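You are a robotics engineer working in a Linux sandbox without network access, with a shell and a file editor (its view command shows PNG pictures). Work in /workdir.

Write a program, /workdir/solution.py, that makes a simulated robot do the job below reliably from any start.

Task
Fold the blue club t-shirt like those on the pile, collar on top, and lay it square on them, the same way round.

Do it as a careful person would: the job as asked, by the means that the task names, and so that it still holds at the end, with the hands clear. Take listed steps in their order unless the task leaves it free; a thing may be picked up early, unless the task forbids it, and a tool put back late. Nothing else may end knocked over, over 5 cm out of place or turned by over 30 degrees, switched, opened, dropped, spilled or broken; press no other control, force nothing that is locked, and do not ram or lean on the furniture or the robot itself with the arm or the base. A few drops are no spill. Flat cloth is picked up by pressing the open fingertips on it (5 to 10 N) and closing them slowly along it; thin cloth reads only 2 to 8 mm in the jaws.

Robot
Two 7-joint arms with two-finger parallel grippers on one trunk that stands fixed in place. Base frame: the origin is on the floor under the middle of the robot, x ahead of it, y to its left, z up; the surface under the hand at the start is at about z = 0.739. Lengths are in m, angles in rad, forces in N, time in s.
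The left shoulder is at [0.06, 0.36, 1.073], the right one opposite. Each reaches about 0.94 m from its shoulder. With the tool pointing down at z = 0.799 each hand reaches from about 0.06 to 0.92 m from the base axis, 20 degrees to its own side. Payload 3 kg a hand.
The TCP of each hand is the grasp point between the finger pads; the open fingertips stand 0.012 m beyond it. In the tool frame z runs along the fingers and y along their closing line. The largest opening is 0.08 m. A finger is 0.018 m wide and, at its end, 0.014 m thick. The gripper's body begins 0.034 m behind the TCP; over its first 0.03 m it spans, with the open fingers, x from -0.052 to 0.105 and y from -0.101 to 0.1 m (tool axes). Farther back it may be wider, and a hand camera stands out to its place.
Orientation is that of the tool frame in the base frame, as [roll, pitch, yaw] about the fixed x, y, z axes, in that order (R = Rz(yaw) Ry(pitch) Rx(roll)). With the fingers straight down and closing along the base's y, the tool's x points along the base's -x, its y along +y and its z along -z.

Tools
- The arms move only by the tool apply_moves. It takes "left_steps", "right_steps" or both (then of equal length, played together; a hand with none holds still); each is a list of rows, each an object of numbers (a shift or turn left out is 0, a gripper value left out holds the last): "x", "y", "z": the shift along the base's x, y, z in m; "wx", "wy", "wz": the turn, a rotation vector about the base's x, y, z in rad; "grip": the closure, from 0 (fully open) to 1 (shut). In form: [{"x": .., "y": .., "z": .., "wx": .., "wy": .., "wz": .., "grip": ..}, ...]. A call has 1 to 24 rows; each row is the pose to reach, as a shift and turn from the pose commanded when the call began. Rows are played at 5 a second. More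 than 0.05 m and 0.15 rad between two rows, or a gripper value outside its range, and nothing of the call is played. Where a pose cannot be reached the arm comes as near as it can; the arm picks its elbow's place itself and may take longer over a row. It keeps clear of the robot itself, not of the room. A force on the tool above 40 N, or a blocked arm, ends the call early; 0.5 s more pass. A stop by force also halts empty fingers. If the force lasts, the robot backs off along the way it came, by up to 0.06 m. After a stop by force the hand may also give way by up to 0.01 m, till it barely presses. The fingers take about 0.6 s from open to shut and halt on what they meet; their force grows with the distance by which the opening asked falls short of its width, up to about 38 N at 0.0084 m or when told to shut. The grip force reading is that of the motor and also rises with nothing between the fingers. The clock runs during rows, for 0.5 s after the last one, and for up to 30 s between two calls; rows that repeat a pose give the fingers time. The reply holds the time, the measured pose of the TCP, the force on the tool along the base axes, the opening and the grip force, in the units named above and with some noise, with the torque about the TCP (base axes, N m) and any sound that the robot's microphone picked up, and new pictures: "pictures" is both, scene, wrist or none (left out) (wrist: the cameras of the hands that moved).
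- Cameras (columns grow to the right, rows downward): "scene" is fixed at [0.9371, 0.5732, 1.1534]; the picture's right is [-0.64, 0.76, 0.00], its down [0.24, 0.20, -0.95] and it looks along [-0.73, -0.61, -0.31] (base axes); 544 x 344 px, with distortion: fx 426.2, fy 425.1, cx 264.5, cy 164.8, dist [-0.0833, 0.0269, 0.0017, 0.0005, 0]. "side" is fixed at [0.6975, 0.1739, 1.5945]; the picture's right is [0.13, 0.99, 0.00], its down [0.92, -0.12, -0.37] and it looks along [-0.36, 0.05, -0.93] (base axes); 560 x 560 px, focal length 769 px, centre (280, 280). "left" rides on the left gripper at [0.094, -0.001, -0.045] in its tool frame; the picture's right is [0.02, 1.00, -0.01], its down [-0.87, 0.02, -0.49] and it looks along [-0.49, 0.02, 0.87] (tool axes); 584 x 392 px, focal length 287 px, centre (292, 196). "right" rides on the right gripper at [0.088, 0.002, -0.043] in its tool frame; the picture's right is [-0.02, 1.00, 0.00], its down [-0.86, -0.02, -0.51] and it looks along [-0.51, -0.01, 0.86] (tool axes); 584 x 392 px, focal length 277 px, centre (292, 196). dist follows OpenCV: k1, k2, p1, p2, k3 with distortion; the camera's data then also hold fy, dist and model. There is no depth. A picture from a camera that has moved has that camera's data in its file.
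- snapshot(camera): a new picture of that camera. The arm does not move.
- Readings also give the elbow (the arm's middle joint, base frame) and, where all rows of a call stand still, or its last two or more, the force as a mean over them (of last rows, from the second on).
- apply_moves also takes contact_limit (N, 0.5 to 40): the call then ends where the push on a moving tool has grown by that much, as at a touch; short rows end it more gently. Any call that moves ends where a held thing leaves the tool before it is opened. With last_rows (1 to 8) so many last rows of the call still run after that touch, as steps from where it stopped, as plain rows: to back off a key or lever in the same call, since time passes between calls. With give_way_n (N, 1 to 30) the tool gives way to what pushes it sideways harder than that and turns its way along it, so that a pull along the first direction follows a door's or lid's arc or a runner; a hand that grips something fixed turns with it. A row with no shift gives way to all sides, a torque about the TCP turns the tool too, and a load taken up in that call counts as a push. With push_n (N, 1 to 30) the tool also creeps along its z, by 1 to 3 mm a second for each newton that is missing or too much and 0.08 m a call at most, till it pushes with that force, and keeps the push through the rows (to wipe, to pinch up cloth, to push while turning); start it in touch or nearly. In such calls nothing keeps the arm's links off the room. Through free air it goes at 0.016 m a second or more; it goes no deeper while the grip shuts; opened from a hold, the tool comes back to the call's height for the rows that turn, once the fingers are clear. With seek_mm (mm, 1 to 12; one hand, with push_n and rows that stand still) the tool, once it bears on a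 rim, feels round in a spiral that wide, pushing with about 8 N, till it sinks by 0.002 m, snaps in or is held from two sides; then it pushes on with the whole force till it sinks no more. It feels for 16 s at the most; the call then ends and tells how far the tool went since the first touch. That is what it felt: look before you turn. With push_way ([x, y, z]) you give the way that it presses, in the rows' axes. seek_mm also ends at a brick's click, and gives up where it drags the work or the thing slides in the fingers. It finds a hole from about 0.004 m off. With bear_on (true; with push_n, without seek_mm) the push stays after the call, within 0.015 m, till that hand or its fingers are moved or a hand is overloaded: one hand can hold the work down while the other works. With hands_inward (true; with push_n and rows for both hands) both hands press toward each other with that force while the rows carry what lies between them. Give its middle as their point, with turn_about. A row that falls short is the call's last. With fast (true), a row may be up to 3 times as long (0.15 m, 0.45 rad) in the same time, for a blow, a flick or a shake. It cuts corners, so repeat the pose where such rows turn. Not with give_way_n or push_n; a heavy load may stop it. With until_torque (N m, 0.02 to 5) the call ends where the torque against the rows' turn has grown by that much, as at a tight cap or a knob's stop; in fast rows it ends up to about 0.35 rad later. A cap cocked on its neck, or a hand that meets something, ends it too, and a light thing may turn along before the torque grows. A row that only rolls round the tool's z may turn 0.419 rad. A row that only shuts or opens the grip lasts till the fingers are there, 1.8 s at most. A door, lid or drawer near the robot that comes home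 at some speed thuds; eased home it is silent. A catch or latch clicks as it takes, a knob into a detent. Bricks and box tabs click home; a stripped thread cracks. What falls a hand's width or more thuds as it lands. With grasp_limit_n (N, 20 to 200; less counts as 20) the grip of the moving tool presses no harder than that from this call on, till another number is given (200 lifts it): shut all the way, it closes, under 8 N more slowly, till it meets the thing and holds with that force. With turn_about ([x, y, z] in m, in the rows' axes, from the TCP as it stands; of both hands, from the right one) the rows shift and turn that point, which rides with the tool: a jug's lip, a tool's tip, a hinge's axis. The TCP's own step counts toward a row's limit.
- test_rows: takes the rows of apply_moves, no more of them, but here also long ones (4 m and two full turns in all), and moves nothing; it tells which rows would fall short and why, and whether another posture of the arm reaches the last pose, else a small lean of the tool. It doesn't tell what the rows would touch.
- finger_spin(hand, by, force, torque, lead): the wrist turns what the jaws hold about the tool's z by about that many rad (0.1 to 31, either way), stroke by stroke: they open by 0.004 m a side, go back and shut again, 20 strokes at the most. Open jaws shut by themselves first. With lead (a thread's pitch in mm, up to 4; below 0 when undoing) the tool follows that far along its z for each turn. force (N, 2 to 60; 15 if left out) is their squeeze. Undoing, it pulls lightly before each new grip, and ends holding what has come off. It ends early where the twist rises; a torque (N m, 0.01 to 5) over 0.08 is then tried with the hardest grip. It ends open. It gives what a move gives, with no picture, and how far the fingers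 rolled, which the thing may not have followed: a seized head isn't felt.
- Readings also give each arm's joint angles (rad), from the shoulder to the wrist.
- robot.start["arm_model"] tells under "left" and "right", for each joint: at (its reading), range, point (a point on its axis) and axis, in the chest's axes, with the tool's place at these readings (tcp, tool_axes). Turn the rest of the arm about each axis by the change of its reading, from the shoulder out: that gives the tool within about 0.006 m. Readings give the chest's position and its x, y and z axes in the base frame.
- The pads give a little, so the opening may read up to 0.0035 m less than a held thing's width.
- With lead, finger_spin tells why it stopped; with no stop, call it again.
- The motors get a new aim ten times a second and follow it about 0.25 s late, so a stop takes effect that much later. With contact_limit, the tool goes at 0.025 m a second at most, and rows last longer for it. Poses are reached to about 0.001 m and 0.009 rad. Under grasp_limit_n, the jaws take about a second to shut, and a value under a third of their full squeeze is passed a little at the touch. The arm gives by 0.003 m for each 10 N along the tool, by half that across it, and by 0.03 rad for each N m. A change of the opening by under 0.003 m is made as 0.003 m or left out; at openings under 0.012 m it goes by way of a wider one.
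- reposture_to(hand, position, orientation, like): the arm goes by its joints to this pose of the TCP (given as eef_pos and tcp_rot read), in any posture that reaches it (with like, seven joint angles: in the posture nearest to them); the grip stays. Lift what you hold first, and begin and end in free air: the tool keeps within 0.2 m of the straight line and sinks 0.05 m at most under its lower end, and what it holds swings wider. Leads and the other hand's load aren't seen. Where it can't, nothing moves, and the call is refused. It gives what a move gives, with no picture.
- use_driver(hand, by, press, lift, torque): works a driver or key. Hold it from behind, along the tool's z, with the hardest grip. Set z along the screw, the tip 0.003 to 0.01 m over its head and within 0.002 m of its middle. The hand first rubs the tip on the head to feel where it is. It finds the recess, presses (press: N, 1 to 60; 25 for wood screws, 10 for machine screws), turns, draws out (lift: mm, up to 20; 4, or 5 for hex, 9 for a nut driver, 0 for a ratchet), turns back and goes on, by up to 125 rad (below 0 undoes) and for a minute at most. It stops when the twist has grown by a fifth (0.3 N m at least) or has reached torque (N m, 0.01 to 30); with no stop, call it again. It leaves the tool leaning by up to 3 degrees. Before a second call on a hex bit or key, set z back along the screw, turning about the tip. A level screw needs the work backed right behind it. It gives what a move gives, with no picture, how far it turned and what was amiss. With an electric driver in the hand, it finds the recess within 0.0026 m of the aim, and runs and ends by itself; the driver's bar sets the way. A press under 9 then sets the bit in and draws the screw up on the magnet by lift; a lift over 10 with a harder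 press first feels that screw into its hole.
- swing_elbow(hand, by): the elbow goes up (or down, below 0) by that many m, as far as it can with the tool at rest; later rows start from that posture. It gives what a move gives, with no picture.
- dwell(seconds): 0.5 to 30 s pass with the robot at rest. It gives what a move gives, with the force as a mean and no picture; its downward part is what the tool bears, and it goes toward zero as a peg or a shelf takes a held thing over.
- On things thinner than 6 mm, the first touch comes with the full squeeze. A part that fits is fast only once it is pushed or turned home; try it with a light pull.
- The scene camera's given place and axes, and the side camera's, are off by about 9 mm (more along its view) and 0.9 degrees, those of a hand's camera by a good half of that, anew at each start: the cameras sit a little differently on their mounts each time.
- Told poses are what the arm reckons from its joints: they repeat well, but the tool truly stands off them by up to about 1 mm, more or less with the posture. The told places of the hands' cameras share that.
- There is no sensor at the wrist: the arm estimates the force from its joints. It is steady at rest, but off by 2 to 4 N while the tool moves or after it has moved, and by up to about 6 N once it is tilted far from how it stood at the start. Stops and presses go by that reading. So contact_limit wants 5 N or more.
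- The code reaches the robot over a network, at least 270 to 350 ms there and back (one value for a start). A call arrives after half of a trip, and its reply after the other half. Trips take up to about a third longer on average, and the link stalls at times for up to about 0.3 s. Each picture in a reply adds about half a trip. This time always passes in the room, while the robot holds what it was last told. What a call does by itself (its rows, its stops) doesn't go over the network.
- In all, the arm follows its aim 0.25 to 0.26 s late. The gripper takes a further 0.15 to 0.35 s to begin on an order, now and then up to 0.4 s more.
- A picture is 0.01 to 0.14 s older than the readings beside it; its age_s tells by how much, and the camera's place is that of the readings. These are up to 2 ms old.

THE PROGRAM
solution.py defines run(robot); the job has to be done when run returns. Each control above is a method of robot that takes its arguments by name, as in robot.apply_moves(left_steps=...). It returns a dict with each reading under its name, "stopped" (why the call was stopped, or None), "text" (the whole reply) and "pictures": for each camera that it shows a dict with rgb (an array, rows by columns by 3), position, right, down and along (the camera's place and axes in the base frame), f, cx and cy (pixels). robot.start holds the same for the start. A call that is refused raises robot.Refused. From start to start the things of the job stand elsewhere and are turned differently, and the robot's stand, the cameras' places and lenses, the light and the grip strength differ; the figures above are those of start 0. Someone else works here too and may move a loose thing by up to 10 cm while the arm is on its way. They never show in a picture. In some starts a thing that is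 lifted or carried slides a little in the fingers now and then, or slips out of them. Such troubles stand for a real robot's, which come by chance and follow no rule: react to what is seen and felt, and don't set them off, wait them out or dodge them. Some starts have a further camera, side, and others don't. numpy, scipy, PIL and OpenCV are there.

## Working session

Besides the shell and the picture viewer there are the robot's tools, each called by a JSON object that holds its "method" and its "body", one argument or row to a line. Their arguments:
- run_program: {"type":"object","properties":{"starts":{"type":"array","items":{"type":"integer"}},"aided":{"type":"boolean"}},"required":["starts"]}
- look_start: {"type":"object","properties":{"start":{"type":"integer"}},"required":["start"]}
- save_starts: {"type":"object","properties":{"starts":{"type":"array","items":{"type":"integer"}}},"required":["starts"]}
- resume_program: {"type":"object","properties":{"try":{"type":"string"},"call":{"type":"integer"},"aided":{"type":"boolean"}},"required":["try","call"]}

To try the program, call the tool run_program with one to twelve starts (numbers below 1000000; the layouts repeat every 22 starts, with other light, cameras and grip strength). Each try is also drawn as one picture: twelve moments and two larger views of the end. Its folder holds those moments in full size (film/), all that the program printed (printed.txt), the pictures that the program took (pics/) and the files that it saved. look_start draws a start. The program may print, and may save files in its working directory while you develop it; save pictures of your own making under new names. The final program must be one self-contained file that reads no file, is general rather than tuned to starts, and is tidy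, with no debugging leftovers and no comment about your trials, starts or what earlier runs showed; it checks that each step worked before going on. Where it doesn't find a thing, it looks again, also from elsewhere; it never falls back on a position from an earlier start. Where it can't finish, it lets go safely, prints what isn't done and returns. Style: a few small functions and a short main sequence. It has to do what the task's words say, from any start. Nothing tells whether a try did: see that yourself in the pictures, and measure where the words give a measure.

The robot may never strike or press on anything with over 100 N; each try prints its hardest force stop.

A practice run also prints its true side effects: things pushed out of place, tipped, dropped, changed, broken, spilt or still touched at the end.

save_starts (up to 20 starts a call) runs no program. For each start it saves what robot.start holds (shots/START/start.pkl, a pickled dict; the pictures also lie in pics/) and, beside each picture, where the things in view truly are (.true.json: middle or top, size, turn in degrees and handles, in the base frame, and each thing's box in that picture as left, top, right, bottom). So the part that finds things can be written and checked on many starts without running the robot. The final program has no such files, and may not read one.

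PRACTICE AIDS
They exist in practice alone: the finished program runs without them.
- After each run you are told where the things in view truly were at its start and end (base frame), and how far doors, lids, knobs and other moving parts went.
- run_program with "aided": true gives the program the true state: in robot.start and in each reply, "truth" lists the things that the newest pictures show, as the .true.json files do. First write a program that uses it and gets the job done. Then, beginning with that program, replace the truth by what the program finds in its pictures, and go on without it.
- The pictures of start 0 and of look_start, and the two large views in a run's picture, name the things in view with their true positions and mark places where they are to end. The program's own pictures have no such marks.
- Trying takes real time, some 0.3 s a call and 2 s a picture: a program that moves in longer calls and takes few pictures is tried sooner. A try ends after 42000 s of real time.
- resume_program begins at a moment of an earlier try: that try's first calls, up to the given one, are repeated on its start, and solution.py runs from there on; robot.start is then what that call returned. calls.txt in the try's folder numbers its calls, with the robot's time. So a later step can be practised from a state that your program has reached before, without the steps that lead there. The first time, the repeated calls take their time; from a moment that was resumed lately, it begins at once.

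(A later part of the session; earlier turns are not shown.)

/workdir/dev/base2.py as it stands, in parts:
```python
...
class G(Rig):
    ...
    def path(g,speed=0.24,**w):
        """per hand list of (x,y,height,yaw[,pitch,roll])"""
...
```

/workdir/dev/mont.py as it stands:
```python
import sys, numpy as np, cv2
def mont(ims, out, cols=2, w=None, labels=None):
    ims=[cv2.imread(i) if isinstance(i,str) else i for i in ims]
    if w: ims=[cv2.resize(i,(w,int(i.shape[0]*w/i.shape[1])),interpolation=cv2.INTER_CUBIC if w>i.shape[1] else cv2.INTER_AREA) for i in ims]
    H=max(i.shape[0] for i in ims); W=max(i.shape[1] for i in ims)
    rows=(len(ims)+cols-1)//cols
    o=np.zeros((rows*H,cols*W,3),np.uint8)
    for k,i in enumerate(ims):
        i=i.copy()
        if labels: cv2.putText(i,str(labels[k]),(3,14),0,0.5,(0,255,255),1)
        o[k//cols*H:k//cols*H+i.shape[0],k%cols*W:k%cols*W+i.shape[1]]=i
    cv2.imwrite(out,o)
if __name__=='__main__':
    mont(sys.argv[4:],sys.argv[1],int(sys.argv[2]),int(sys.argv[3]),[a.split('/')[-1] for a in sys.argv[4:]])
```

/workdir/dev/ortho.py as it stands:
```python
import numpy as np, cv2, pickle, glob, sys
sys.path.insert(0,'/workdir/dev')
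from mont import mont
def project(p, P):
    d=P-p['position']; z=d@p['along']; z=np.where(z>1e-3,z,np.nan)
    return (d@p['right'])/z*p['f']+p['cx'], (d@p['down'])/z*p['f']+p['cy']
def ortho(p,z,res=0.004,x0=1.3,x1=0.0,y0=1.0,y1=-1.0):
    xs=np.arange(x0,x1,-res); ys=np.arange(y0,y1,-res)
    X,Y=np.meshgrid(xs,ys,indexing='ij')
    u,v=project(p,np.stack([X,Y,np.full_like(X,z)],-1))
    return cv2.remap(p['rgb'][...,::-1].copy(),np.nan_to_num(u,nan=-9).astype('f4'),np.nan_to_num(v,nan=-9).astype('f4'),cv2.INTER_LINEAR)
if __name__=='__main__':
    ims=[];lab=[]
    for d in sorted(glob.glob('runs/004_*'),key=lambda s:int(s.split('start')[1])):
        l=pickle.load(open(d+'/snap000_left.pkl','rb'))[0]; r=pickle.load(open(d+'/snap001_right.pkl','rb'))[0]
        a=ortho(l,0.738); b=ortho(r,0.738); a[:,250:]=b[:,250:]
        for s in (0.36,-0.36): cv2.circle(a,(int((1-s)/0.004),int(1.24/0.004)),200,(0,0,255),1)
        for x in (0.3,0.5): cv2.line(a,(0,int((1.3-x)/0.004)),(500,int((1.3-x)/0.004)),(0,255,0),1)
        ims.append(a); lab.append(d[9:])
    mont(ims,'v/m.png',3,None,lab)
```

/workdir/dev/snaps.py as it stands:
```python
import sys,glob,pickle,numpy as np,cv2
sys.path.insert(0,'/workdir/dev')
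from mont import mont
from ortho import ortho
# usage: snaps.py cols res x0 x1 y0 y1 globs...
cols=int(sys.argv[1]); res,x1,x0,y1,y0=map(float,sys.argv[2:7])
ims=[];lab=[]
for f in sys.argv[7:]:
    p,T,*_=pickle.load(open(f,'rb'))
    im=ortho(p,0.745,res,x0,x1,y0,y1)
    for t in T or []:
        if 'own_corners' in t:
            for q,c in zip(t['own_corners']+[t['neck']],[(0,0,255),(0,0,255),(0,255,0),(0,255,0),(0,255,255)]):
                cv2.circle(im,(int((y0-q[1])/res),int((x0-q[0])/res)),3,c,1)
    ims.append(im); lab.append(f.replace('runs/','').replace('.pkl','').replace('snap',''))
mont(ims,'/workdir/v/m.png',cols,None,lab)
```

{"method": "run_program", "body": {
  "starts": [0,1,2,3,4,5,6,7,8,9,10],
  "aided": true
}}

```text
start 0: the program ran to its end; ended at 10 s after 9 calls; force stops 0; side effects: none; picture: runs/016_start0/film.png
truly, at the start (base frame, m): blue club t-shirt middle [0.573, 0.074, 0.769], its own corners (two of the hem, then the upper outer ends) [[0.498, 0.045, 0.741], [0.581, 0.044, 0.744], [0.613, -0.003, 0.74], [0.476, 0.114, 0.74]], the middle of its top edge [0.668, 0.111, 0.748], 18% lying open; folded club t-shirt middle [0.701, -0.213, 0.77], turned -92.0 degrees; folded club t-shirt middle [0.711, -0.225, 0.749], turned -94.0 degrees
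truly, at the end (base frame, m): blue club t-shirt middle [0.573, 0.074, 0.769], its own corners (two of the hem, then the upper outer ends) [[0.498, 0.045, 0.741], [0.581, 0.044, 0.744], [0.613, -0.003, 0.74], [0.476, 0.114, 0.74]], the middle of its top edge [0.668, 0.111, 0.748], 18% lying open

start 1: the program ran to its end; ended at 11 s after 9 calls; force stops 0; side effects: none; picture: runs/016_start1/film.png
truly, at the start (base frame, m): blue club t-shirt middle [0.552, -0.111, 0.766], its own corners (two of the hem, then the upper outer ends) [[0.493, -0.056, 0.738], [0.528, -0.131, 0.741], [0.501, -0.181, 0.737], [0.545, -0.006, 0.737]], the middle of its top edge [0.627, -0.179, 0.746], 18% lying open; folded club t-shirt middle [0.468, -0.538, 0.767], turned -86.0 degrees; folded club t-shirt middle [0.482, -0.539, 0.747], turned -88.0 degrees
truly, at the end (base frame, m): blue club t-shirt middle [0.552, -0.111, 0.766], its own corners (two of the hem, then the upper outer ends) [[0.493, -0.056, 0.738], [0.528, -0.131, 0.741], [0.501, -0.181, 0.737], [0.545, -0.006, 0.737]], the middle of its top edge [0.627, -0.179, 0.746], 18% lying open

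start 2: the program ran to its end; ended at 13 s after 9 calls; force stops 0; side effects: none; picture: runs/016_start2/film.png
truly, at the start (base frame, m): blue club t-shirt middle [0.585, -0.031, 0.764], its own corners (two of the hem, then the upper outer ends) [[0.505, -0.024, 0.736], [0.579, -0.061, 0.739], [0.587, -0.117, 0.735], [0.516, 0.048, 0.735]], the middle of its top edge [0.687, -0.039, 0.744], 17% lying open; folded club t-shirt middle [0.633, -0.423, 0.765], turned -102.0 degrees; folded club t-shirt middle [0.641, -0.431, 0.745], turned -105.0 degrees
truly, at the end (base frame, m): blue club t-shirt middle [0.585, -0.031, 0.764], its own corners (two of the hem, then the upper outer ends) [[0.505, -0.024, 0.736], [0.579, -0.061, 0.739], [0.587, -0.117, 0.735], [0.516, 0.048, 0.735]], the middle of its top edge [0.687, -0.039, 0.744], 17% lying open

start 3: the program ran to its end; ended at 12 s after 9 calls; force stops 0; side effects: none; picture: runs/016_start3/film.png
truly, at the start (base frame, m): blue club t-shirt middle [0.656, -0.022, 0.766], its own corners (two of the hem, then the upper outer ends) [[0.59, 0.024, 0.737], [0.635, -0.045, 0.74], [0.614, -0.098, 0.737], [0.635, 0.08, 0.737]], the middle of its top edge [0.74, -0.08, 0.745], 18% lying open; folded club t-shirt middle [0.563, -0.418, 0.767], turned -85.0 degrees; folded club t-shirt middle [0.577, -0.421, 0.746], turned -88.0 degrees
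truly, at the end (base frame, m): blue club t-shirt middle [0.656, -0.022, 0.766], its own corners (two of the hem, then the upper outer ends) [[0.59, 0.024, 0.737], [0.635, -0.045, 0.74], [0.614, -0.098, 0.737], [0.635, 0.08, 0.737]], the middle of its top edge [0.74, -0.08, 0.745], 18% lying open

start 4: the program ran to its end; ended at 10 s after 9 calls; force stops 0; side effects: none; picture: runs/016_start4/film.png
truly, at the start (base frame, m): blue club t-shirt middle [0.557, 0.055, 0.762], its own corners (two of the hem, then the upper outer ends) [[0.478, 0.07, 0.734], [0.548, 0.026, 0.737], [0.551, -0.031, 0.733], [0.495, 0.14, 0.733]], the middle of its top edge [0.657, 0.038, 0.742], 18% lying open; folded club t-shirt middle [0.412, -0.363, 0.763], turned -88.0 degrees; folded club t-shirt middle [0.426, -0.364, 0.743], turned -91.0 degrees
truly, at the end (base frame, m): blue club t-shirt middle [0.557, 0.055, 0.762], its own corners (two of the hem, then the upper outer ends) [[0.478, 0.07, 0.734], [0.548, 0.026, 0.737], [0.551, -0.031, 0.733], [0.495, 0.14, 0.733]], the middle of its top edge [0.657, 0.038, 0.742], 18% lying open

start 5: the program ran to its end; ended at 10 s after 9 calls; force stops 0; side effects: none; picture: runs/016_start5/film.png
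truly, at the start (base frame, m): blue club t-shirt middle [0.829, 0.027, 0.77], its own corners (two of the hem, then the upper outer ends) [[0.901, -0.009, 0.741], [0.845, 0.053, 0.744], [0.857, 0.108, 0.741], [0.865, -0.072, 0.741]], the middle of its top edge [0.737, 0.07, 0.749], 18% lying open; folded club t-shirt middle [0.854, 0.348, 0.771], turned 94.0 degrees; folded club t-shirt middle [0.841, 0.352, 0.75], turned 92.0 degrees
truly, at the end (base frame, m): blue club t-shirt middle [0.829, 0.027, 0.77], its own corners (two of the hem, then the upper outer ends) [[0.901, -0.009, 0.741], [0.845, 0.053, 0.744], [0.857, 0.108, 0.741], [0.865, -0.072, 0.741]], the middle of its top edge [0.737, 0.07, 0.749], 18% lying open

start 6: the program ran to its end; ended at 11 s after 9 calls; force stops 0; side effects: none; picture: runs/016_start6/film.png
truly, at the start (base frame, m): blue club t-shirt middle [0.717, -0.053, 0.766], its own corners (two of the hem, then the upper outer ends) [[0.651, -0.007, 0.738], [0.696, -0.076, 0.741], [0.675, -0.129, 0.737], [0.697, 0.05, 0.737]], the middle of its top edge [0.801, -0.112, 0.745], 18% lying open; folded club t-shirt middle [0.68, -0.377, 0.767], turned -79.0 degrees; folded club t-shirt middle [0.692, -0.383, 0.746], turned -82.0 degrees
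truly, at the end (base frame, m): blue club t-shirt middle [0.717, -0.053, 0.766], its own corners (two of the hem, then the upper outer ends) [[0.651, -0.007, 0.738], [0.696, -0.076, 0.741], [0.675, -0.129, 0.737], [0.697, 0.05, 0.737]], the middle of its top edge [0.801, -0.112, 0.745], 18% lying open

start 7: the program ran to its end; ended at 12 s after 9 calls; force stops 0; side effects: none; picture: runs/016_start7/film.png
truly, at the start (base frame, m): blue club t-shirt middle [0.625, -0.01, 0.767], its own corners (two of the hem, then the upper outer ends) [[0.545, -0.014, 0.738], [0.623, -0.041, 0.742], [0.638, -0.096, 0.738], [0.546, 0.059, 0.738]], the middle of its top edge [0.727, -0.005, 0.746], 18% lying open; folded club t-shirt middle [0.62, -0.343, 0.768], turned -73.0 degrees; folded club t-shirt middle [0.633, -0.341, 0.747], turned -76.0 degrees
truly, at the end (base frame, m): blue club t-shirt middle [0.625, -0.01, 0.767], its own corners (two of the hem, then the upper outer ends) [[0.545, -0.014, 0.738], [0.623, -0.041, 0.742], [0.638, -0.096, 0.738], [0.546, 0.059, 0.738]], the middle of its top edge [0.727, -0.005, 0.746], 18% lying open

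start 8: the program ran to its end; ended at 10 s after 9 calls; force stops 0; side effects: none; picture: runs/016_start8/film.png
truly, at the start (base frame, m): blue club t-shirt middle [0.552, 0.139, 0.761], its own corners (two of the hem, then the upper outer ends) [[0.473, 0.156, 0.732], [0.542, 0.11, 0.735], [0.544, 0.053, 0.732], [0.492, 0.226, 0.732]], the middle of its top edge [0.652, 0.119, 0.74], 18% lying open; folded club t-shirt middle [0.587, -0.272, 0.762], turned -105.0 degrees; folded club t-shirt middle [0.593, -0.277, 0.741], turned -108.0 degrees
truly, at the end (base frame, m): blue club t-shirt middle [0.552, 0.139, 0.761], its own corners (two of the hem, then the upper outer ends) [[0.473, 0.156, 0.732], [0.542, 0.11, 0.735], [0.544, 0.053, 0.732], [0.492, 0.226, 0.732]], the middle of its top edge [0.652, 0.119, 0.74], 18% lying open; folded club t-shirt middle [0.587, -0.272, 0.762], turned -105.0 degrees

start 9: the program ran to its end; ended at 10 s after 9 calls; force stops 0; side effects: none; picture: runs/016_start9/film.png
truly, at the start (base frame, m): blue club t-shirt middle [0.497, 0.12, 0.763], its own corners (two of the hem, then the upper outer ends) [[0.436, 0.172, 0.735], [0.475, 0.099, 0.738], [0.45, 0.048, 0.734], [0.485, 0.224, 0.734]], the middle of its top edge [0.576, 0.055, 0.742], 18% lying open; folded club t-shirt middle [0.615, -0.188, 0.764], turned -101.0 degrees; folded club t-shirt middle [0.623, -0.204, 0.743], turned -104.0 degrees
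truly, at the end (base frame, m): blue club t-shirt middle [0.497, 0.12, 0.763], its own corners (two of the hem, then the upper outer ends) [[0.436, 0.172, 0.735], [0.475, 0.099, 0.738], [0.45, 0.048, 0.734], [0.485, 0.224, 0.734]], the middle of its top edge [0.576, 0.055, 0.742], 18% lying open; folded club t-shirt middle [0.615, -0.188, 0.764], turned -101.0 degrees

start 10: the program ran to its end; ended at 12 s after 9 calls; force stops 0; side effects: none; picture: runs/016_start10/film.png
truly, at the start (base frame, m): blue club t-shirt middle [0.679, 0.089, 0.773], its own corners (two of the hem, then the upper outer ends) [[0.608, 0.127, 0.744], [0.661, 0.064, 0.747], [0.647, 0.009, 0.744], [0.647, 0.189, 0.744]], the middle of its top edge [0.769, 0.041, 0.752], 18% lying open; folded club t-shirt middle [0.757, -0.456, 0.774], turned -55.0 degrees; folded club t-shirt middle [0.77, -0.456, 0.753], turned -58.0 degrees
truly, at the end (base frame, m): blue club t-shirt middle [0.679, 0.089, 0.773], its own corners (two of the hem, then the upper outer ends) [[0.608, 0.127, 0.744], [0.661, 0.064, 0.747], [0.647, 0.009, 0.744], [0.647, 0.189, 0.744]], the middle of its top edge [0.769, 0.041, 0.752], 18% lying open
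```

{"method": "run_program", "body": {
  "starts": [11,12,13,14,15,16,17,18,19,20,21,24],
  "aided": true
}}

```text
start 11: the program ran to its end; ended at 11 s after 9 calls; force stops 0; side effects: none; picture: runs/017_start11/film.png
truly, at the start (base frame, m): blue club t-shirt middle [0.856, -0.018, 0.772], its own corners (two of the hem, then the upper outer ends) [[0.793, 0.031, 0.744], [0.834, -0.04, 0.747], [0.811, -0.092, 0.743], [0.841, 0.086, 0.743]], the middle of its top edge [0.937, -0.08, 0.752], 18% lying open; folded club t-shirt middle [0.676, -0.295, 0.773], turned -80.0 degrees; folded club t-shirt middle [0.688, -0.298, 0.753], turned -82.0 degrees
truly, at the end (base frame, m): blue club t-shirt middle [0.856, -0.018, 0.772], its own corners (two of the hem, then the upper outer ends) [[0.793, 0.031, 0.744], [0.834, -0.04, 0.747], [0.811, -0.092, 0.743], [0.841, 0.086, 0.743]], the middle of its top edge [0.937, -0.08, 0.752], 18% lying open

start 12: the program ran to its end; ended at 11 s after 9 calls; force stops 0; side effects: none; picture: runs/017_start12/film.png
truly, at the start (base frame, m): blue club t-shirt middle [0.644, 0.025, 0.774], its own corners (two of the hem, then the upper outer ends) [[0.583, 0.078, 0.746], [0.621, 0.004, 0.749], [0.594, -0.046, 0.745], [0.634, 0.129, 0.745]], the middle of its top edge [0.721, -0.042, 0.754], 18% lying open; folded club t-shirt middle [0.682, -0.436, 0.775], turned -67.0 degrees; folded club t-shirt middle [0.695, -0.438, 0.755], turned -70.0 degrees
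truly, at the end (base frame, m): blue club t-shirt middle [0.644, 0.025, 0.774], its own corners (two of the hem, then the upper outer ends) [[0.583, 0.078, 0.746], [0.621, 0.004, 0.749], [0.594, -0.046, 0.745], [0.634, 0.129, 0.745]], the middle of its top edge [0.721, -0.042, 0.754], 18% lying open

start 13: the program ran to its end; ended at 10 s after 9 calls; force stops 0; side effects: none; picture: runs/017_start13/film.png
truly, at the start (base frame, m): blue club t-shirt middle [0.581, -0.019, 0.767], its own corners (two of the hem, then the upper outer ends) [[0.501, -0.023, 0.739], [0.579, -0.049, 0.742], [0.596, -0.104, 0.738], [0.501, 0.049, 0.738]], the middle of its top edge [0.683, -0.011, 0.746], 18% lying open; folded club t-shirt middle [0.533, -0.449, 0.768], turned -116.0 degrees; folded club t-shirt middle [0.539, -0.456, 0.747], turned -119.0 degrees
truly, at the end (base frame, m): blue club t-shirt middle [0.581, -0.019, 0.767], its own corners (two of the hem, then the upper outer ends) [[0.501, -0.023, 0.739], [0.579, -0.049, 0.742], [0.596, -0.104, 0.738], [0.501, 0.049, 0.738]], the middle of its top edge [0.683, -0.011, 0.746], 18% lying open

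start 14: the program ran to its end; ended at 11 s after 9 calls; force stops 0; side effects: none; picture: runs/017_start14/film.png
truly, at the start (base frame, m): blue club t-shirt middle [0.551, 0.092, 0.76], its own corners (two of the hem, then the upper outer ends) [[0.473, 0.112, 0.732], [0.54, 0.063, 0.735], [0.539, 0.006, 0.731], [0.496, 0.181, 0.731]], the middle of its top edge [0.65, 0.067, 0.74], 18% lying open; folded club t-shirt middle [0.623, -0.19, 0.761], turned -42.0 degrees; folded club t-shirt middle [0.635, -0.188, 0.741], turned -45.0 degrees
truly, at the end (base frame, m): blue club t-shirt middle [0.551, 0.092, 0.76], its own corners (two of the hem, then the upper outer ends) [[0.473, 0.112, 0.732], [0.54, 0.063, 0.735], [0.539, 0.006, 0.731], [0.496, 0.181, 0.731]], the middle of its top edge [0.65, 0.067, 0.74], 18% lying open

start 15: the program ran to its end; ended at 10 s after 9 calls; force stops 0; side effects: none; picture: runs/017_start15/film.png
truly, at the start (base frame, m): blue club t-shirt middle [0.572, -0.038, 0.774], its own corners (two of the hem, then the upper outer ends) [[0.492, -0.048, 0.745], [0.572, -0.069, 0.748], [0.593, -0.121, 0.745], [0.486, 0.024, 0.745]], the middle of its top edge [0.672, -0.023, 0.753], 18% lying open; folded club t-shirt middle [0.627, -0.499, 0.775], turned -116.0 degrees; folded club t-shirt middle [0.632, -0.505, 0.754], turned -118.0 degrees
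truly, at the end (base frame, m): blue club t-shirt middle [0.572, -0.038, 0.774], its own corners (two of the hem, then the upper outer ends) [[0.492, -0.048, 0.745], [0.572, -0.069, 0.748], [0.593, -0.121, 0.745], [0.486, 0.024, 0.745]], the middle of its top edge [0.672, -0.023, 0.753], 18% lying open

start 16: the program ran to its end; ended at 11 s after 9 calls; force stops 0; side effects: none; picture: runs/017_start16/film.png
truly, at the start (base frame, m): blue club t-shirt middle [0.516, 0.14, 0.769], its own corners (two of the hem, then the upper outer ends) [[0.44, 0.167, 0.74], [0.503, 0.112, 0.743], [0.497, 0.056, 0.74], [0.468, 0.233, 0.74]], the middle of its top edge [0.613, 0.108, 0.748], 18% lying open; folded club t-shirt middle [0.564, -0.224, 0.77], turned -83.0 degrees; folded club t-shirt middle [0.577, -0.228, 0.749], turned -85.0 degrees
truly, at the end (base frame, m): blue club t-shirt middle [0.516, 0.14, 0.769], its own corners (two of the hem, then the upper outer ends) [[0.44, 0.167, 0.74], [0.503, 0.112, 0.743], [0.497, 0.056, 0.74], [0.468, 0.233, 0.74]], the middle of its top edge [0.613, 0.108, 0.748], 18% lying open; folded club t-shirt middle [0.564, -0.224, 0.77], turned -83.0 degrees

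start 17: the program ran to its end; ended at 10 s after 9 calls; force stops 0; side effects: none; picture: runs/017_start17/film.png
truly, at the start (base frame, m): blue club t-shirt middle [0.65, 0.1, 0.772], its own corners (two of the hem, then the upper outer ends) [[0.569, 0.092, 0.744], [0.649, 0.069, 0.747], [0.668, 0.015, 0.743], [0.567, 0.164, 0.743]], the middle of its top edge [0.751, 0.111, 0.752], 18% lying open; folded club t-shirt middle [0.714, -0.299, 0.773], turned -71.0 degrees; folded club t-shirt middle [0.728, -0.298, 0.753], turned -73.0 degrees
truly, at the end (base frame, m): blue club t-shirt middle [0.65, 0.1, 0.772], its own corners (two of the hem, then the upper outer ends) [[0.569, 0.092, 0.744], [0.649, 0.069, 0.747], [0.668, 0.015, 0.743], [0.567, 0.164, 0.743]], the middle of its top edge [0.751, 0.111, 0.752], 18% lying open

start 18: the program ran to its end; ended at 10 s after 9 calls; force stops 0; side effects: none; picture: runs/017_start18/film.png
truly, at the start (base frame, m): blue club t-shirt middle [0.561, -0.061, 0.774], its own corners (two of the hem, then the upper outer ends) [[0.481, -0.069, 0.745], [0.56, -0.092, 0.748], [0.579, -0.145, 0.745], [0.477, 0.003, 0.745]], the middle of its top edge [0.662, -0.049, 0.753], 18% lying open; folded club t-shirt middle [0.505, -0.353, 0.775], turned -78.0 degrees; folded club t-shirt middle [0.519, -0.352, 0.754], turned -80.0 degrees
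truly, at the end (base frame, m): blue club t-shirt middle [0.561, -0.061, 0.774], its own corners (two of the hem, then the upper outer ends) [[0.481, -0.069, 0.745], [0.56, -0.092, 0.748], [0.579, -0.145, 0.745], [0.477, 0.003, 0.745]], the middle of its top edge [0.662, -0.049, 0.753], 18% lying open; folded club t-shirt middle [0.505, -0.353, 0.775], turned -78.0 degrees

start 19: the program ran to its end; ended at 10 s after 9 calls; force stops 0; side effects: none; picture: runs/017_start19/film.png
truly, at the start (base frame, m): blue club t-shirt middle [0.81, -0.019, 0.779], its own corners (two of the hem, then the upper outer ends) [[0.758, 0.041, 0.751], [0.785, -0.037, 0.754], [0.752, -0.083, 0.75], [0.814, 0.086, 0.75]], the middle of its top edge [0.878, -0.095, 0.759], 18% lying open; folded club t-shirt middle [0.735, -0.458, 0.78], turned -100.0 degrees; folded club t-shirt middle [0.745, -0.466, 0.76], turned -103.0 degrees
truly, at the end (base frame, m): blue club t-shirt middle [0.81, -0.019, 0.779], its own corners (two of the hem, then the upper outer ends) [[0.758, 0.041, 0.751], [0.785, -0.037, 0.754], [0.752, -0.083, 0.75], [0.814, 0.086, 0.75]], the middle of its top edge [0.878, -0.095, 0.759], 18% lying open

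start 20: the program ran to its end; ended at 12 s after 9 calls; force stops 0; side effects: none; picture: runs/017_start20/film.png
truly, at the start (base frame, m): blue club t-shirt middle [0.642, -0.082, 0.77], its own corners (two of the hem, then the upper outer ends) [[0.586, -0.024, 0.742], [0.618, -0.101, 0.745], [0.588, -0.149, 0.741], [0.64, 0.023, 0.741]], the middle of its top edge [0.715, -0.153, 0.749], 18% lying open; folded club t-shirt middle [0.424, -0.463, 0.771], turned -112.0 degrees; folded club t-shirt middle [0.428, -0.48, 0.75], turned -115.0 degrees
truly, at the end (base frame, m): blue club t-shirt middle [0.642, -0.082, 0.77], its own corners (two of the hem, then the upper outer ends) [[0.586, -0.024, 0.742], [0.618, -0.101, 0.745], [0.588, -0.149, 0.741], [0.64, 0.023, 0.741]], the middle of its top edge [0.715, -0.153, 0.749], 18% lying open

start 21: the program ran to its end; ended at 11 s after 9 calls; force stops 0; side effects: none; picture: runs/017_start21/film.png
truly, at the start (base frame, m): blue club t-shirt middle [0.823, -0.007, 0.762], its own corners (two of the hem, then the upper outer ends) [[0.902, -0.022, 0.734], [0.832, 0.022, 0.737], [0.829, 0.079, 0.733], [0.884, -0.092, 0.733]], the middle of its top edge [0.722, 0.011, 0.741], 18% lying open; folded club t-shirt middle [0.714, 0.4, 0.763], turned 113.0 degrees; folded club t-shirt middle [0.701, 0.396, 0.742], turned 110.0 degrees
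truly, at the end (base frame, m): blue club t-shirt middle [0.823, -0.007, 0.762], its own corners (two of the hem, then the upper outer ends) [[0.902, -0.022, 0.734], [0.832, 0.022, 0.737], [0.829, 0.079, 0.733], [0.884, -0.092, 0.733]], the middle of its top edge [0.722, 0.011, 0.741], 18% lying open

start 24: the program ran to its end; ended at 12 s after 9 calls; force stops 0; side effects: none; picture: runs/017_start24/film.png
truly, at the start (base frame, m): blue club t-shirt middle [0.73, 0.012, 0.774], its own corners (two of the hem, then the upper outer ends) [[0.81, 0.004, 0.745], [0.737, 0.042, 0.748], [0.728, 0.098, 0.745], [0.8, -0.067, 0.745]], the middle of its top edge [0.629, 0.019, 0.753], 17% lying open; folded club t-shirt middle [0.682, 0.404, 0.775], turned 78.0 degrees; folded club t-shirt middle [0.674, 0.412, 0.754], turned 75.0 degrees
truly, at the end (base frame, m): blue club t-shirt middle [0.73, 0.012, 0.774], its own corners (two of the hem, then the upper outer ends) [[0.81, 0.004, 0.745], [0.737, 0.042, 0.748], [0.728, 0.098, 0.745], [0.8, -0.067, 0.745]], the middle of its top edge [0.629, 0.019, 0.753], 17% lying open
```

```bash
cd /workdir; cat > dev/mosaic.py <<'E'
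import sys,glob,pickle,numpy as np,cv2,re
sys.path.insert(0,'dev')
from mont import mont
from ortho import ortho
ds=sorted(glob.glob('runs/01[67]_start*'),key=lambda d:int(d.split('start')[1]))
ims=[];lab=[];res=0.005
for d in ds:
    a=ortho(pickle.load(open(d+'/snap000_left_.pkl','rb'))[0],0.74,res,1.2,0.05,1.0,-1.0)
    b=ortho(pickle.load(open(d+'/snap001_right_.pkl','rb'))[0],0.74,res,1.2,0.05,1.0,-1.0)
    w=a.shape[1]//2; a[:,w:]=b[:,w:]
    for s in (1,-1): cv2.circle(a,(int((1-s*0.36)/res),int((1.2-0.06)/res)),int(0.83/res),(0,0,255),1)
    ims.append(a); lab.append(d.split('start')[1])
mont(ims,'v/m.png',4,None,lab)
E
python3 dev/mosaic.py; grep -h short runs/01[67]*/log.txt | head
```

```text
short left 0.222 ['left hand out of reach, approached as far as the arm can: row 1 (row 1: joint 4 at its end (1 is at the shoulder); short by 0.038 m and 0.175 rad)', 'right hand out of reach, approached as far as the arm can: row 1 (row 1: joint 4 at its end (1 is at the shoulder); short by 0.038 m and 0.175 rad)', "left joints allow a turn about the tool's z of: [3.665, -1.92]", "right joints allow a turn about the tool's z of: [1.92, -3.665]"]
short right 0.223 ['left hand out of reach, approached as far as the arm can: row 1 (row 1: joint 4 at its end (1 is at the shoulder); short by 0.038 m and 0.175 rad)', 'right hand out of reach, approached as far as the arm can: row 1 (row 1: joint 4 at its end (1 is at the shoulder); short by 0.038 m and 0.175 rad)', "left joints allow a turn about the tool's z of: [3.665, -1.92]", "right joints allow a turn about the tool's z of: [1.92, -3.665]"]
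short left 0.148 ['left hand out of reach, approached as far as the arm can: row 1 (row 1: joint 4 at its end (1 is at the shoulder); short by 0.017 m and 0.262 rad)', 'right hand out of reach, approached as far as the arm can: row 1 (row 1: joint 4 at its end (1 is at the shoulder); short by 0.017 m and 0.262 rad)', "left joints allow a turn about the tool's z of: [3.665, -1.92]", "right joints allow a turn about the tool's z of: [2.094, -3.491]"]
short right 0.148 ['left hand out of reach, approached as far as the arm can: row 1 (row 1: joint 4 at its end (1 is at the shoulder); short by 0.017 m and 0.262 rad)', 'right hand out of reach, approached as far as the arm can: row 1 (row 1: joint 4 at its end (1 is at the shoulder); short by 0.017 m and 0.262 rad)', "left joints allow a turn about the tool's z of: [3.665, -1.92]", "right joints allow a turn about the tool's z of: [2.094, -3.491]"]
```

View /workdir/v/m.png

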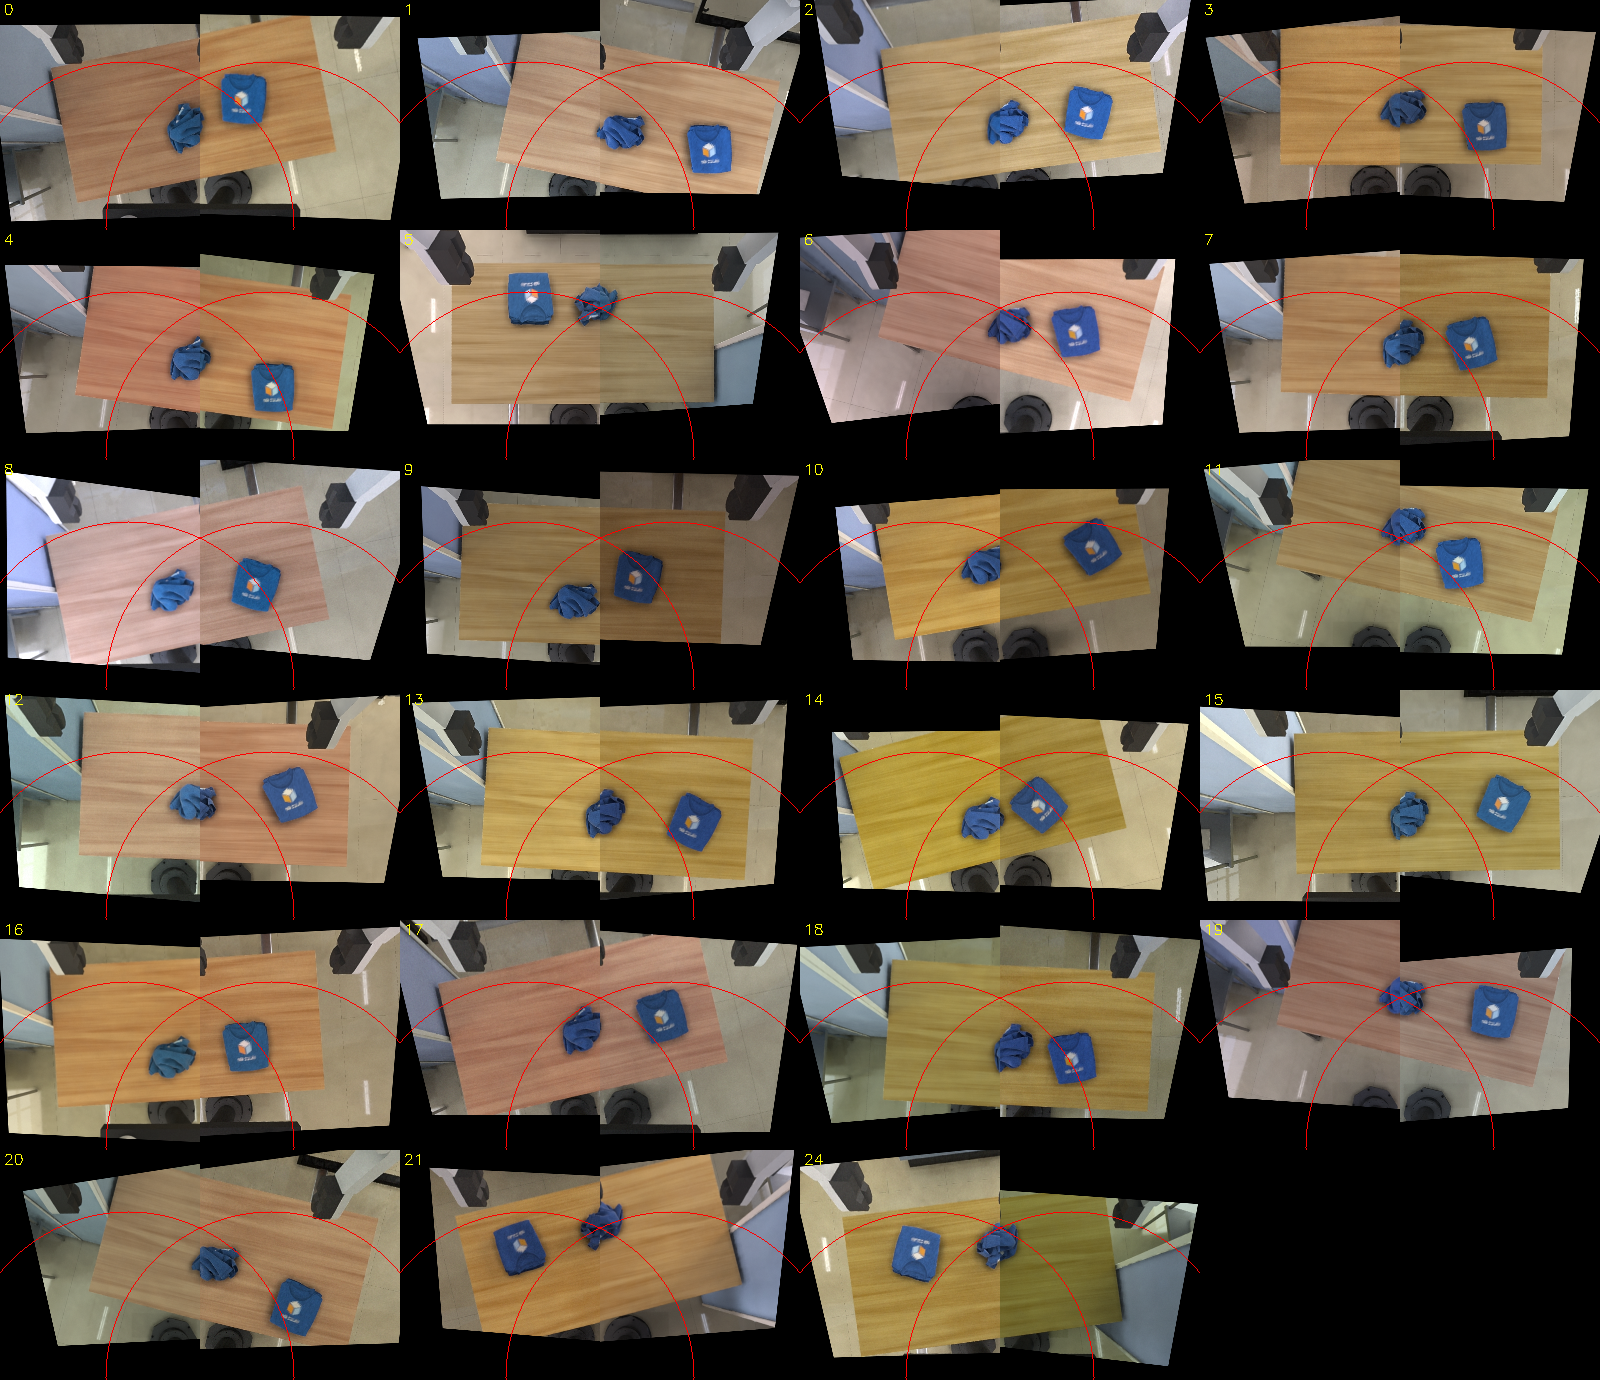

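```bash
cd /workdir; python3 dev/snaps.py 4 0.0025 0.28 0.95 -0.42 0.56 $(for s in 2 3 12 13 15; do ls runs/005_start$s/snap*{strip1,strip2,tri,flat}.pkl; done)
```

```text
(no output)
```

View /workdir/v/m.png

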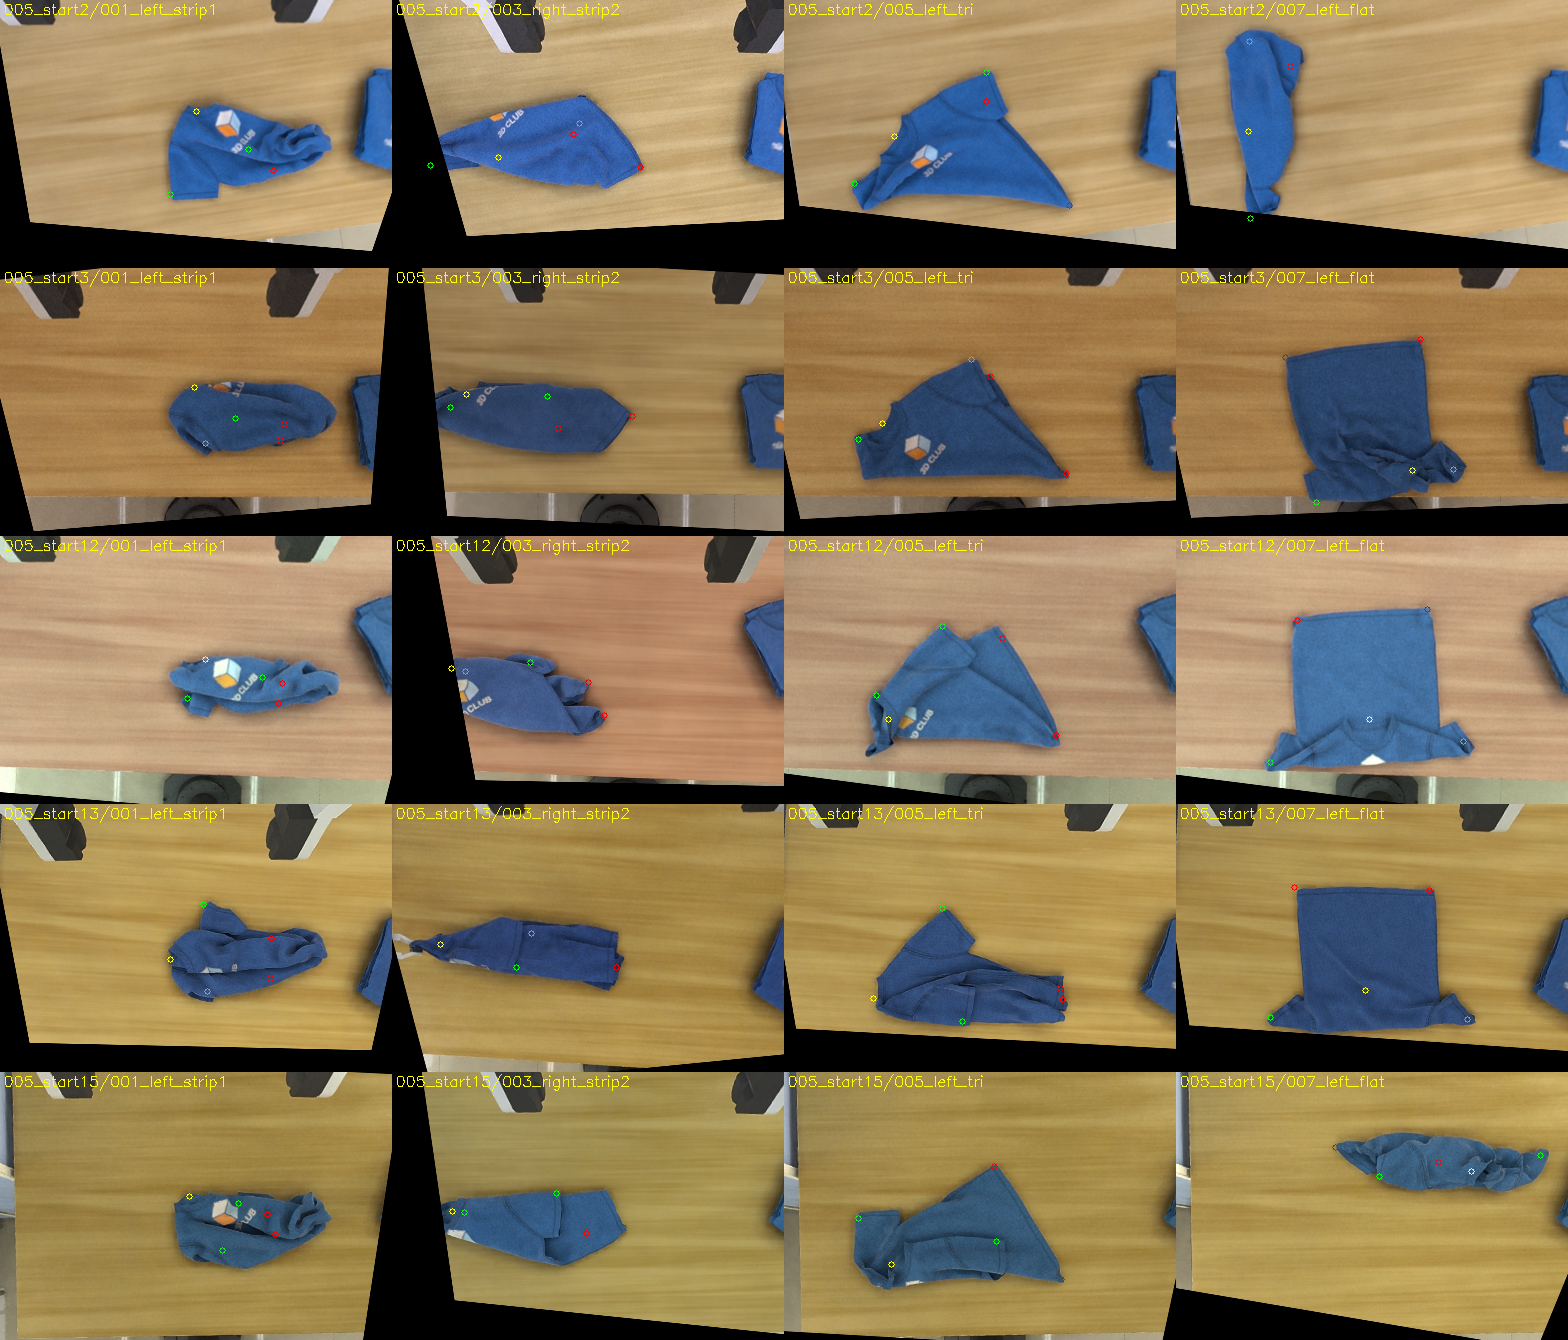

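```bash
cd /workdir; grep -l short runs/01[67]*/log.txt; cut -c1-200 runs/016_start2/log.txt | grep -v truth; python3 - <<'E'
import pickle,glob,numpy as np
for d in sorted(glob.glob('runs/01[67]_start*'),key=lambda d:int(d.split('start')[1])):
    s=pickle.load(open(d+'/start.pkl','rb'))
    print(d.split('start')[1],s['left_eef_pos'],s['right_eef_pos'],s['left_tcp_rot'][1],s['chest position'],{k:round(p['f']) for k,p in s['pictures'].items()})
print(s['arm_model']['left'])
print({k:v for k,v in s['pictures']['left'].items() if k!='rgb'})
print([k for k in s])
E
```

```text
runs/016_start4/log.txt
view t 3.5 wall 2 ('l', [0.559, 0.27, 1.358], [-2.3, 1.8, -0.9], 0.0799, 0.1) ('r', [0.558, -0.27, 1.357], [1.2, -1.8, -1.4], 0.0799, 0.0)
view t 8.0 wall 5 ('l', [0.561, 0.22, 1.12], [-0.7, 1.0, -0.7], 0.0799, 0.0) ('r', [0.561, -0.22, 1.12], [2.4, 0.0, -2.1], 0.0799, 0.0)
view t 11.9 wall 8 ('l', [0.52, 0.22, 1.199], [-1.4, 1.0, -1.4], 0.0799, 0.1) ('r', [0.52, -0.22, 1.2], [0.8, -0.5, 0.2], 0.0799, 0.0)
0 [0.4608, 0.3414, 1.1033] [0.4805, -0.0665, 1.0195] 0.0 [-0.0001, 0.0, 1.0728] {'scene': 426, 'right': 277, 'left': 287, 'side': 769}
1 [0.5085, 0.1116, 1.0039] [0.5508, -0.4202, 1.0828] 0.0 [0.0001, -0.0, 1.073] {'scene': 422, 'right': 283, 'left': 344, 'side': 769}
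2 [0.5118, 0.2128, 1.0194] [0.4762, -0.2326, 1.0514] -0.002 [-0.0, 0.0, 1.0727] {'scene': 439, 'right': 337, 'left': 311, 'side': 769}
3 [0.5806, 0.2265, 1.0805] [0.5617, -0.2245, 0.9975] 0.0 [0.0002, -0.0, 1.0729] {'scene': 422, 'right': 332, 'left': 327, 'side': 769}
4 [0.4899, 0.2316, 1.0882] [0.5428, -0.2323, 1.0356] -0.002 [-0.0, 0.0001, 1.0731] {'scene': 435, 'right': 329, 'left': 340, 'side': 769}
5 [0.6148, 0.2506, 1.0103] [0.5426, -0.2852, 1.061] 0.0 [-0.0002, -0.0002, 1.073] {'scene': 439, 'right': 334, 'left': 293, 'side': 613}
6 [0.6072, 0.2939, 1.0797] [0.6136, -0.3201, 1.0665] 0.0 [-0.0, -0.0002, 1.0728] {'scene': 414, 'right': 325, 'left': 333, 'side': 769}
7 [0.6023, 0.2739, 1.0261] [0.4901, -0.2105, 1.0696] 0.0 [0.0001, -0.0001, 1.073] {'scene': 444, 'right': 294, 'left': 318, 'side': 769}
8 [0.4632, 0.2992, 1.0471] [0.4795, -0.0702, 1.0038] 0.001 [0.0, -0.0001, 1.073] {'scene': 429, 'right': 313, 'left': 313, 'side': 769}
9 [0.5101, 0.3667, 1.0652] [0.5224, -0.1475, 0.9969] 0.0 [-0.0001, -0.0, 1.0729] {'scene': 439, 'right': 344, 'left': 336, 'side': 769}
10 [0.524, 0.2996, 1.0319] [0.5497, -0.2356, 1.0505] -0.002 [-0.0001, -0.0, 1.073] {'scene': 422, 'right': 338, 'left': 338, 'side': 769}
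11 [0.6082, 0.29, 1.0298] [0.6219, -0.1989, 1.006] 0.002 [0.0, 0.0, 1.0729] {'scene': 426, 'right': 340, 'left': 311, 'side': 769}
12 [0.5382, 0.2219, 1.104] [0.5354, -0.2144, 1.0754] 0.0 [0.0, -0.0002, 1.073] {'scene': 435, 'right': 328, 'left': 291, 'side': 769}
13 [0.5759, 0.2045, 1.025] [0.6385, -0.2223, 1.0239] 0.0 [0.0, -0.0001, 1.073] {'scene': 435, 'right': 296, 'left': 320, 'side': 769}
14 [0.4933, 0.3349, 1.0141] [0.6537, -0.1646, 1.0178] 0.002 [-0.0001, 0.0002, 1.0729] {'scene': 418, 'right': 333, 'left': 345, 'side': 769}
15 [0.4876, 0.181, 1.0834] [0.567, -0.2867, 1.0461] 0.0 [0.0, 0.0, 1.073] {'scene': 430, 'right': 300, 'left': 297, 'side': 769}
16 [0.5137, 0.3332, 1.0091] [0.4093, -0.0338, 1.074] 0.0 [0.0001, 0.0002, 1.0731] {'scene': 435, 'right': 281, 'left': 286, 'side': 769}
17 [0.5406, 0.3858, 1.074] [0.6155, -0.1296, 1.0385] 0.0 [0.0002, 0.0001, 1.0731] {'scene': 448, 'right': 282, 'left': 286, 'side': 769}
18 [0.6576, 0.1973, 1.1127] [0.5557, -0.2376, 1.0593] 0.0 [0.0, 0.0001, 1.0732] {'scene': 430, 'right': 306, 'left': 328, 'side': 732}
19 [0.6423, 0.2658, 1.1013] [0.6226, -0.2105, 1.0526] 0.0 [-0.0001, -0.0002, 1.073] {'scene': 422, 'right': 348, 'left': 309, 'side': 609}
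20 [0.5727, 0.1954, 1.0622] [0.4845, -0.2352, 1.0617] 0.002 [-0.0001, 0.0001, 1.0729] {'scene': 426, 'right': 310, 'left': 336, 'side': 769}
21 [0.6743, 0.1853, 1.0414] [0.5864, -0.3263, 1.0612] 0.0 [-0.0002, 0.0, 1.0729] {'scene': 422, 'right': 333, 'left': 348, 'side': 769}
24 [0.5012, 0.194, 1.0621] [0.6028, -0.2868, 1.0796] 0.0 [-0.0001, 0.0, 1.0732] {'scene': 435, 'right': 346, 'left': 283, 'side': 769}
{'at': [0.23614, -0.21747, 0.11903, 2.33612, 0.03002, 1.02189, 0.33685], 'range': [[-2.86234, 2.86234], [-1.72788, 1.72788], [-2.86234, 2.86234], [0.10472, 3.03687], [-2.86234, 2.86234], [-0.57596, 3.12414], [-3.64774, 2.07694]], 'point': [[0.06, 0.36, 0.0], [0.06, 0.36, 0.0], [-0.0063, 0.3759, 0.3086], [0.0692, 0.3477, 0.3262], [0.4182, 0.223, 0.1961], [0.4182, 0.223, 0.1961], [0.5012, 0.1939, 0.0891]], 'axis': [[0.0, 0.0, -1.0], [0.2339, 0.9723, 0.0], [0.2097, -0.0505, -0.9765], [0.345, 0.9383, 0.0256], [-0.8051, 0.2817, 0.522], [0.3303, 0.9439, 0.0], [0.0002, -0.0001, 1.0]], 'slides': [False, False, False, False, False, False, False], 'tcp': [0.5012, 0.1939, -0.0109], 'tool_axes': [[-1.0, -0.0001, 0.0002], [-0.0001, 1.0, 0.0001], [-0.0002, 0.0001, -1.0]]}
{'position': array([0.4118, 0.1902, 1.1057]), 'right': array([-0.025 ,  0.9975, -0.0667]), 'down': array([0.8233, 0.0584, 0.5646]), 'along': array([ 0.567 , -0.0408, -0.8227]), 'f': 282.8, 'cx': 292.0, 'cy': 196.0, 'age_s': 0.032}
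['stopped', 'text', 't', 'left_eef_pos', 'left_tcp_rot', 'left_force', 'left_torque', 'left_width', 'left_grasp_force', 'left_joint angles', 'left_elbow', 'right_eef_pos', 'right_tcp_rot', 'right_force', 'right_torque', 'right_width', 'right_grasp_force', 'right_joint angles', 'right_elbow', 'chest position', 'chest axes', 'truth', 'pictures', 'arm_model']
```

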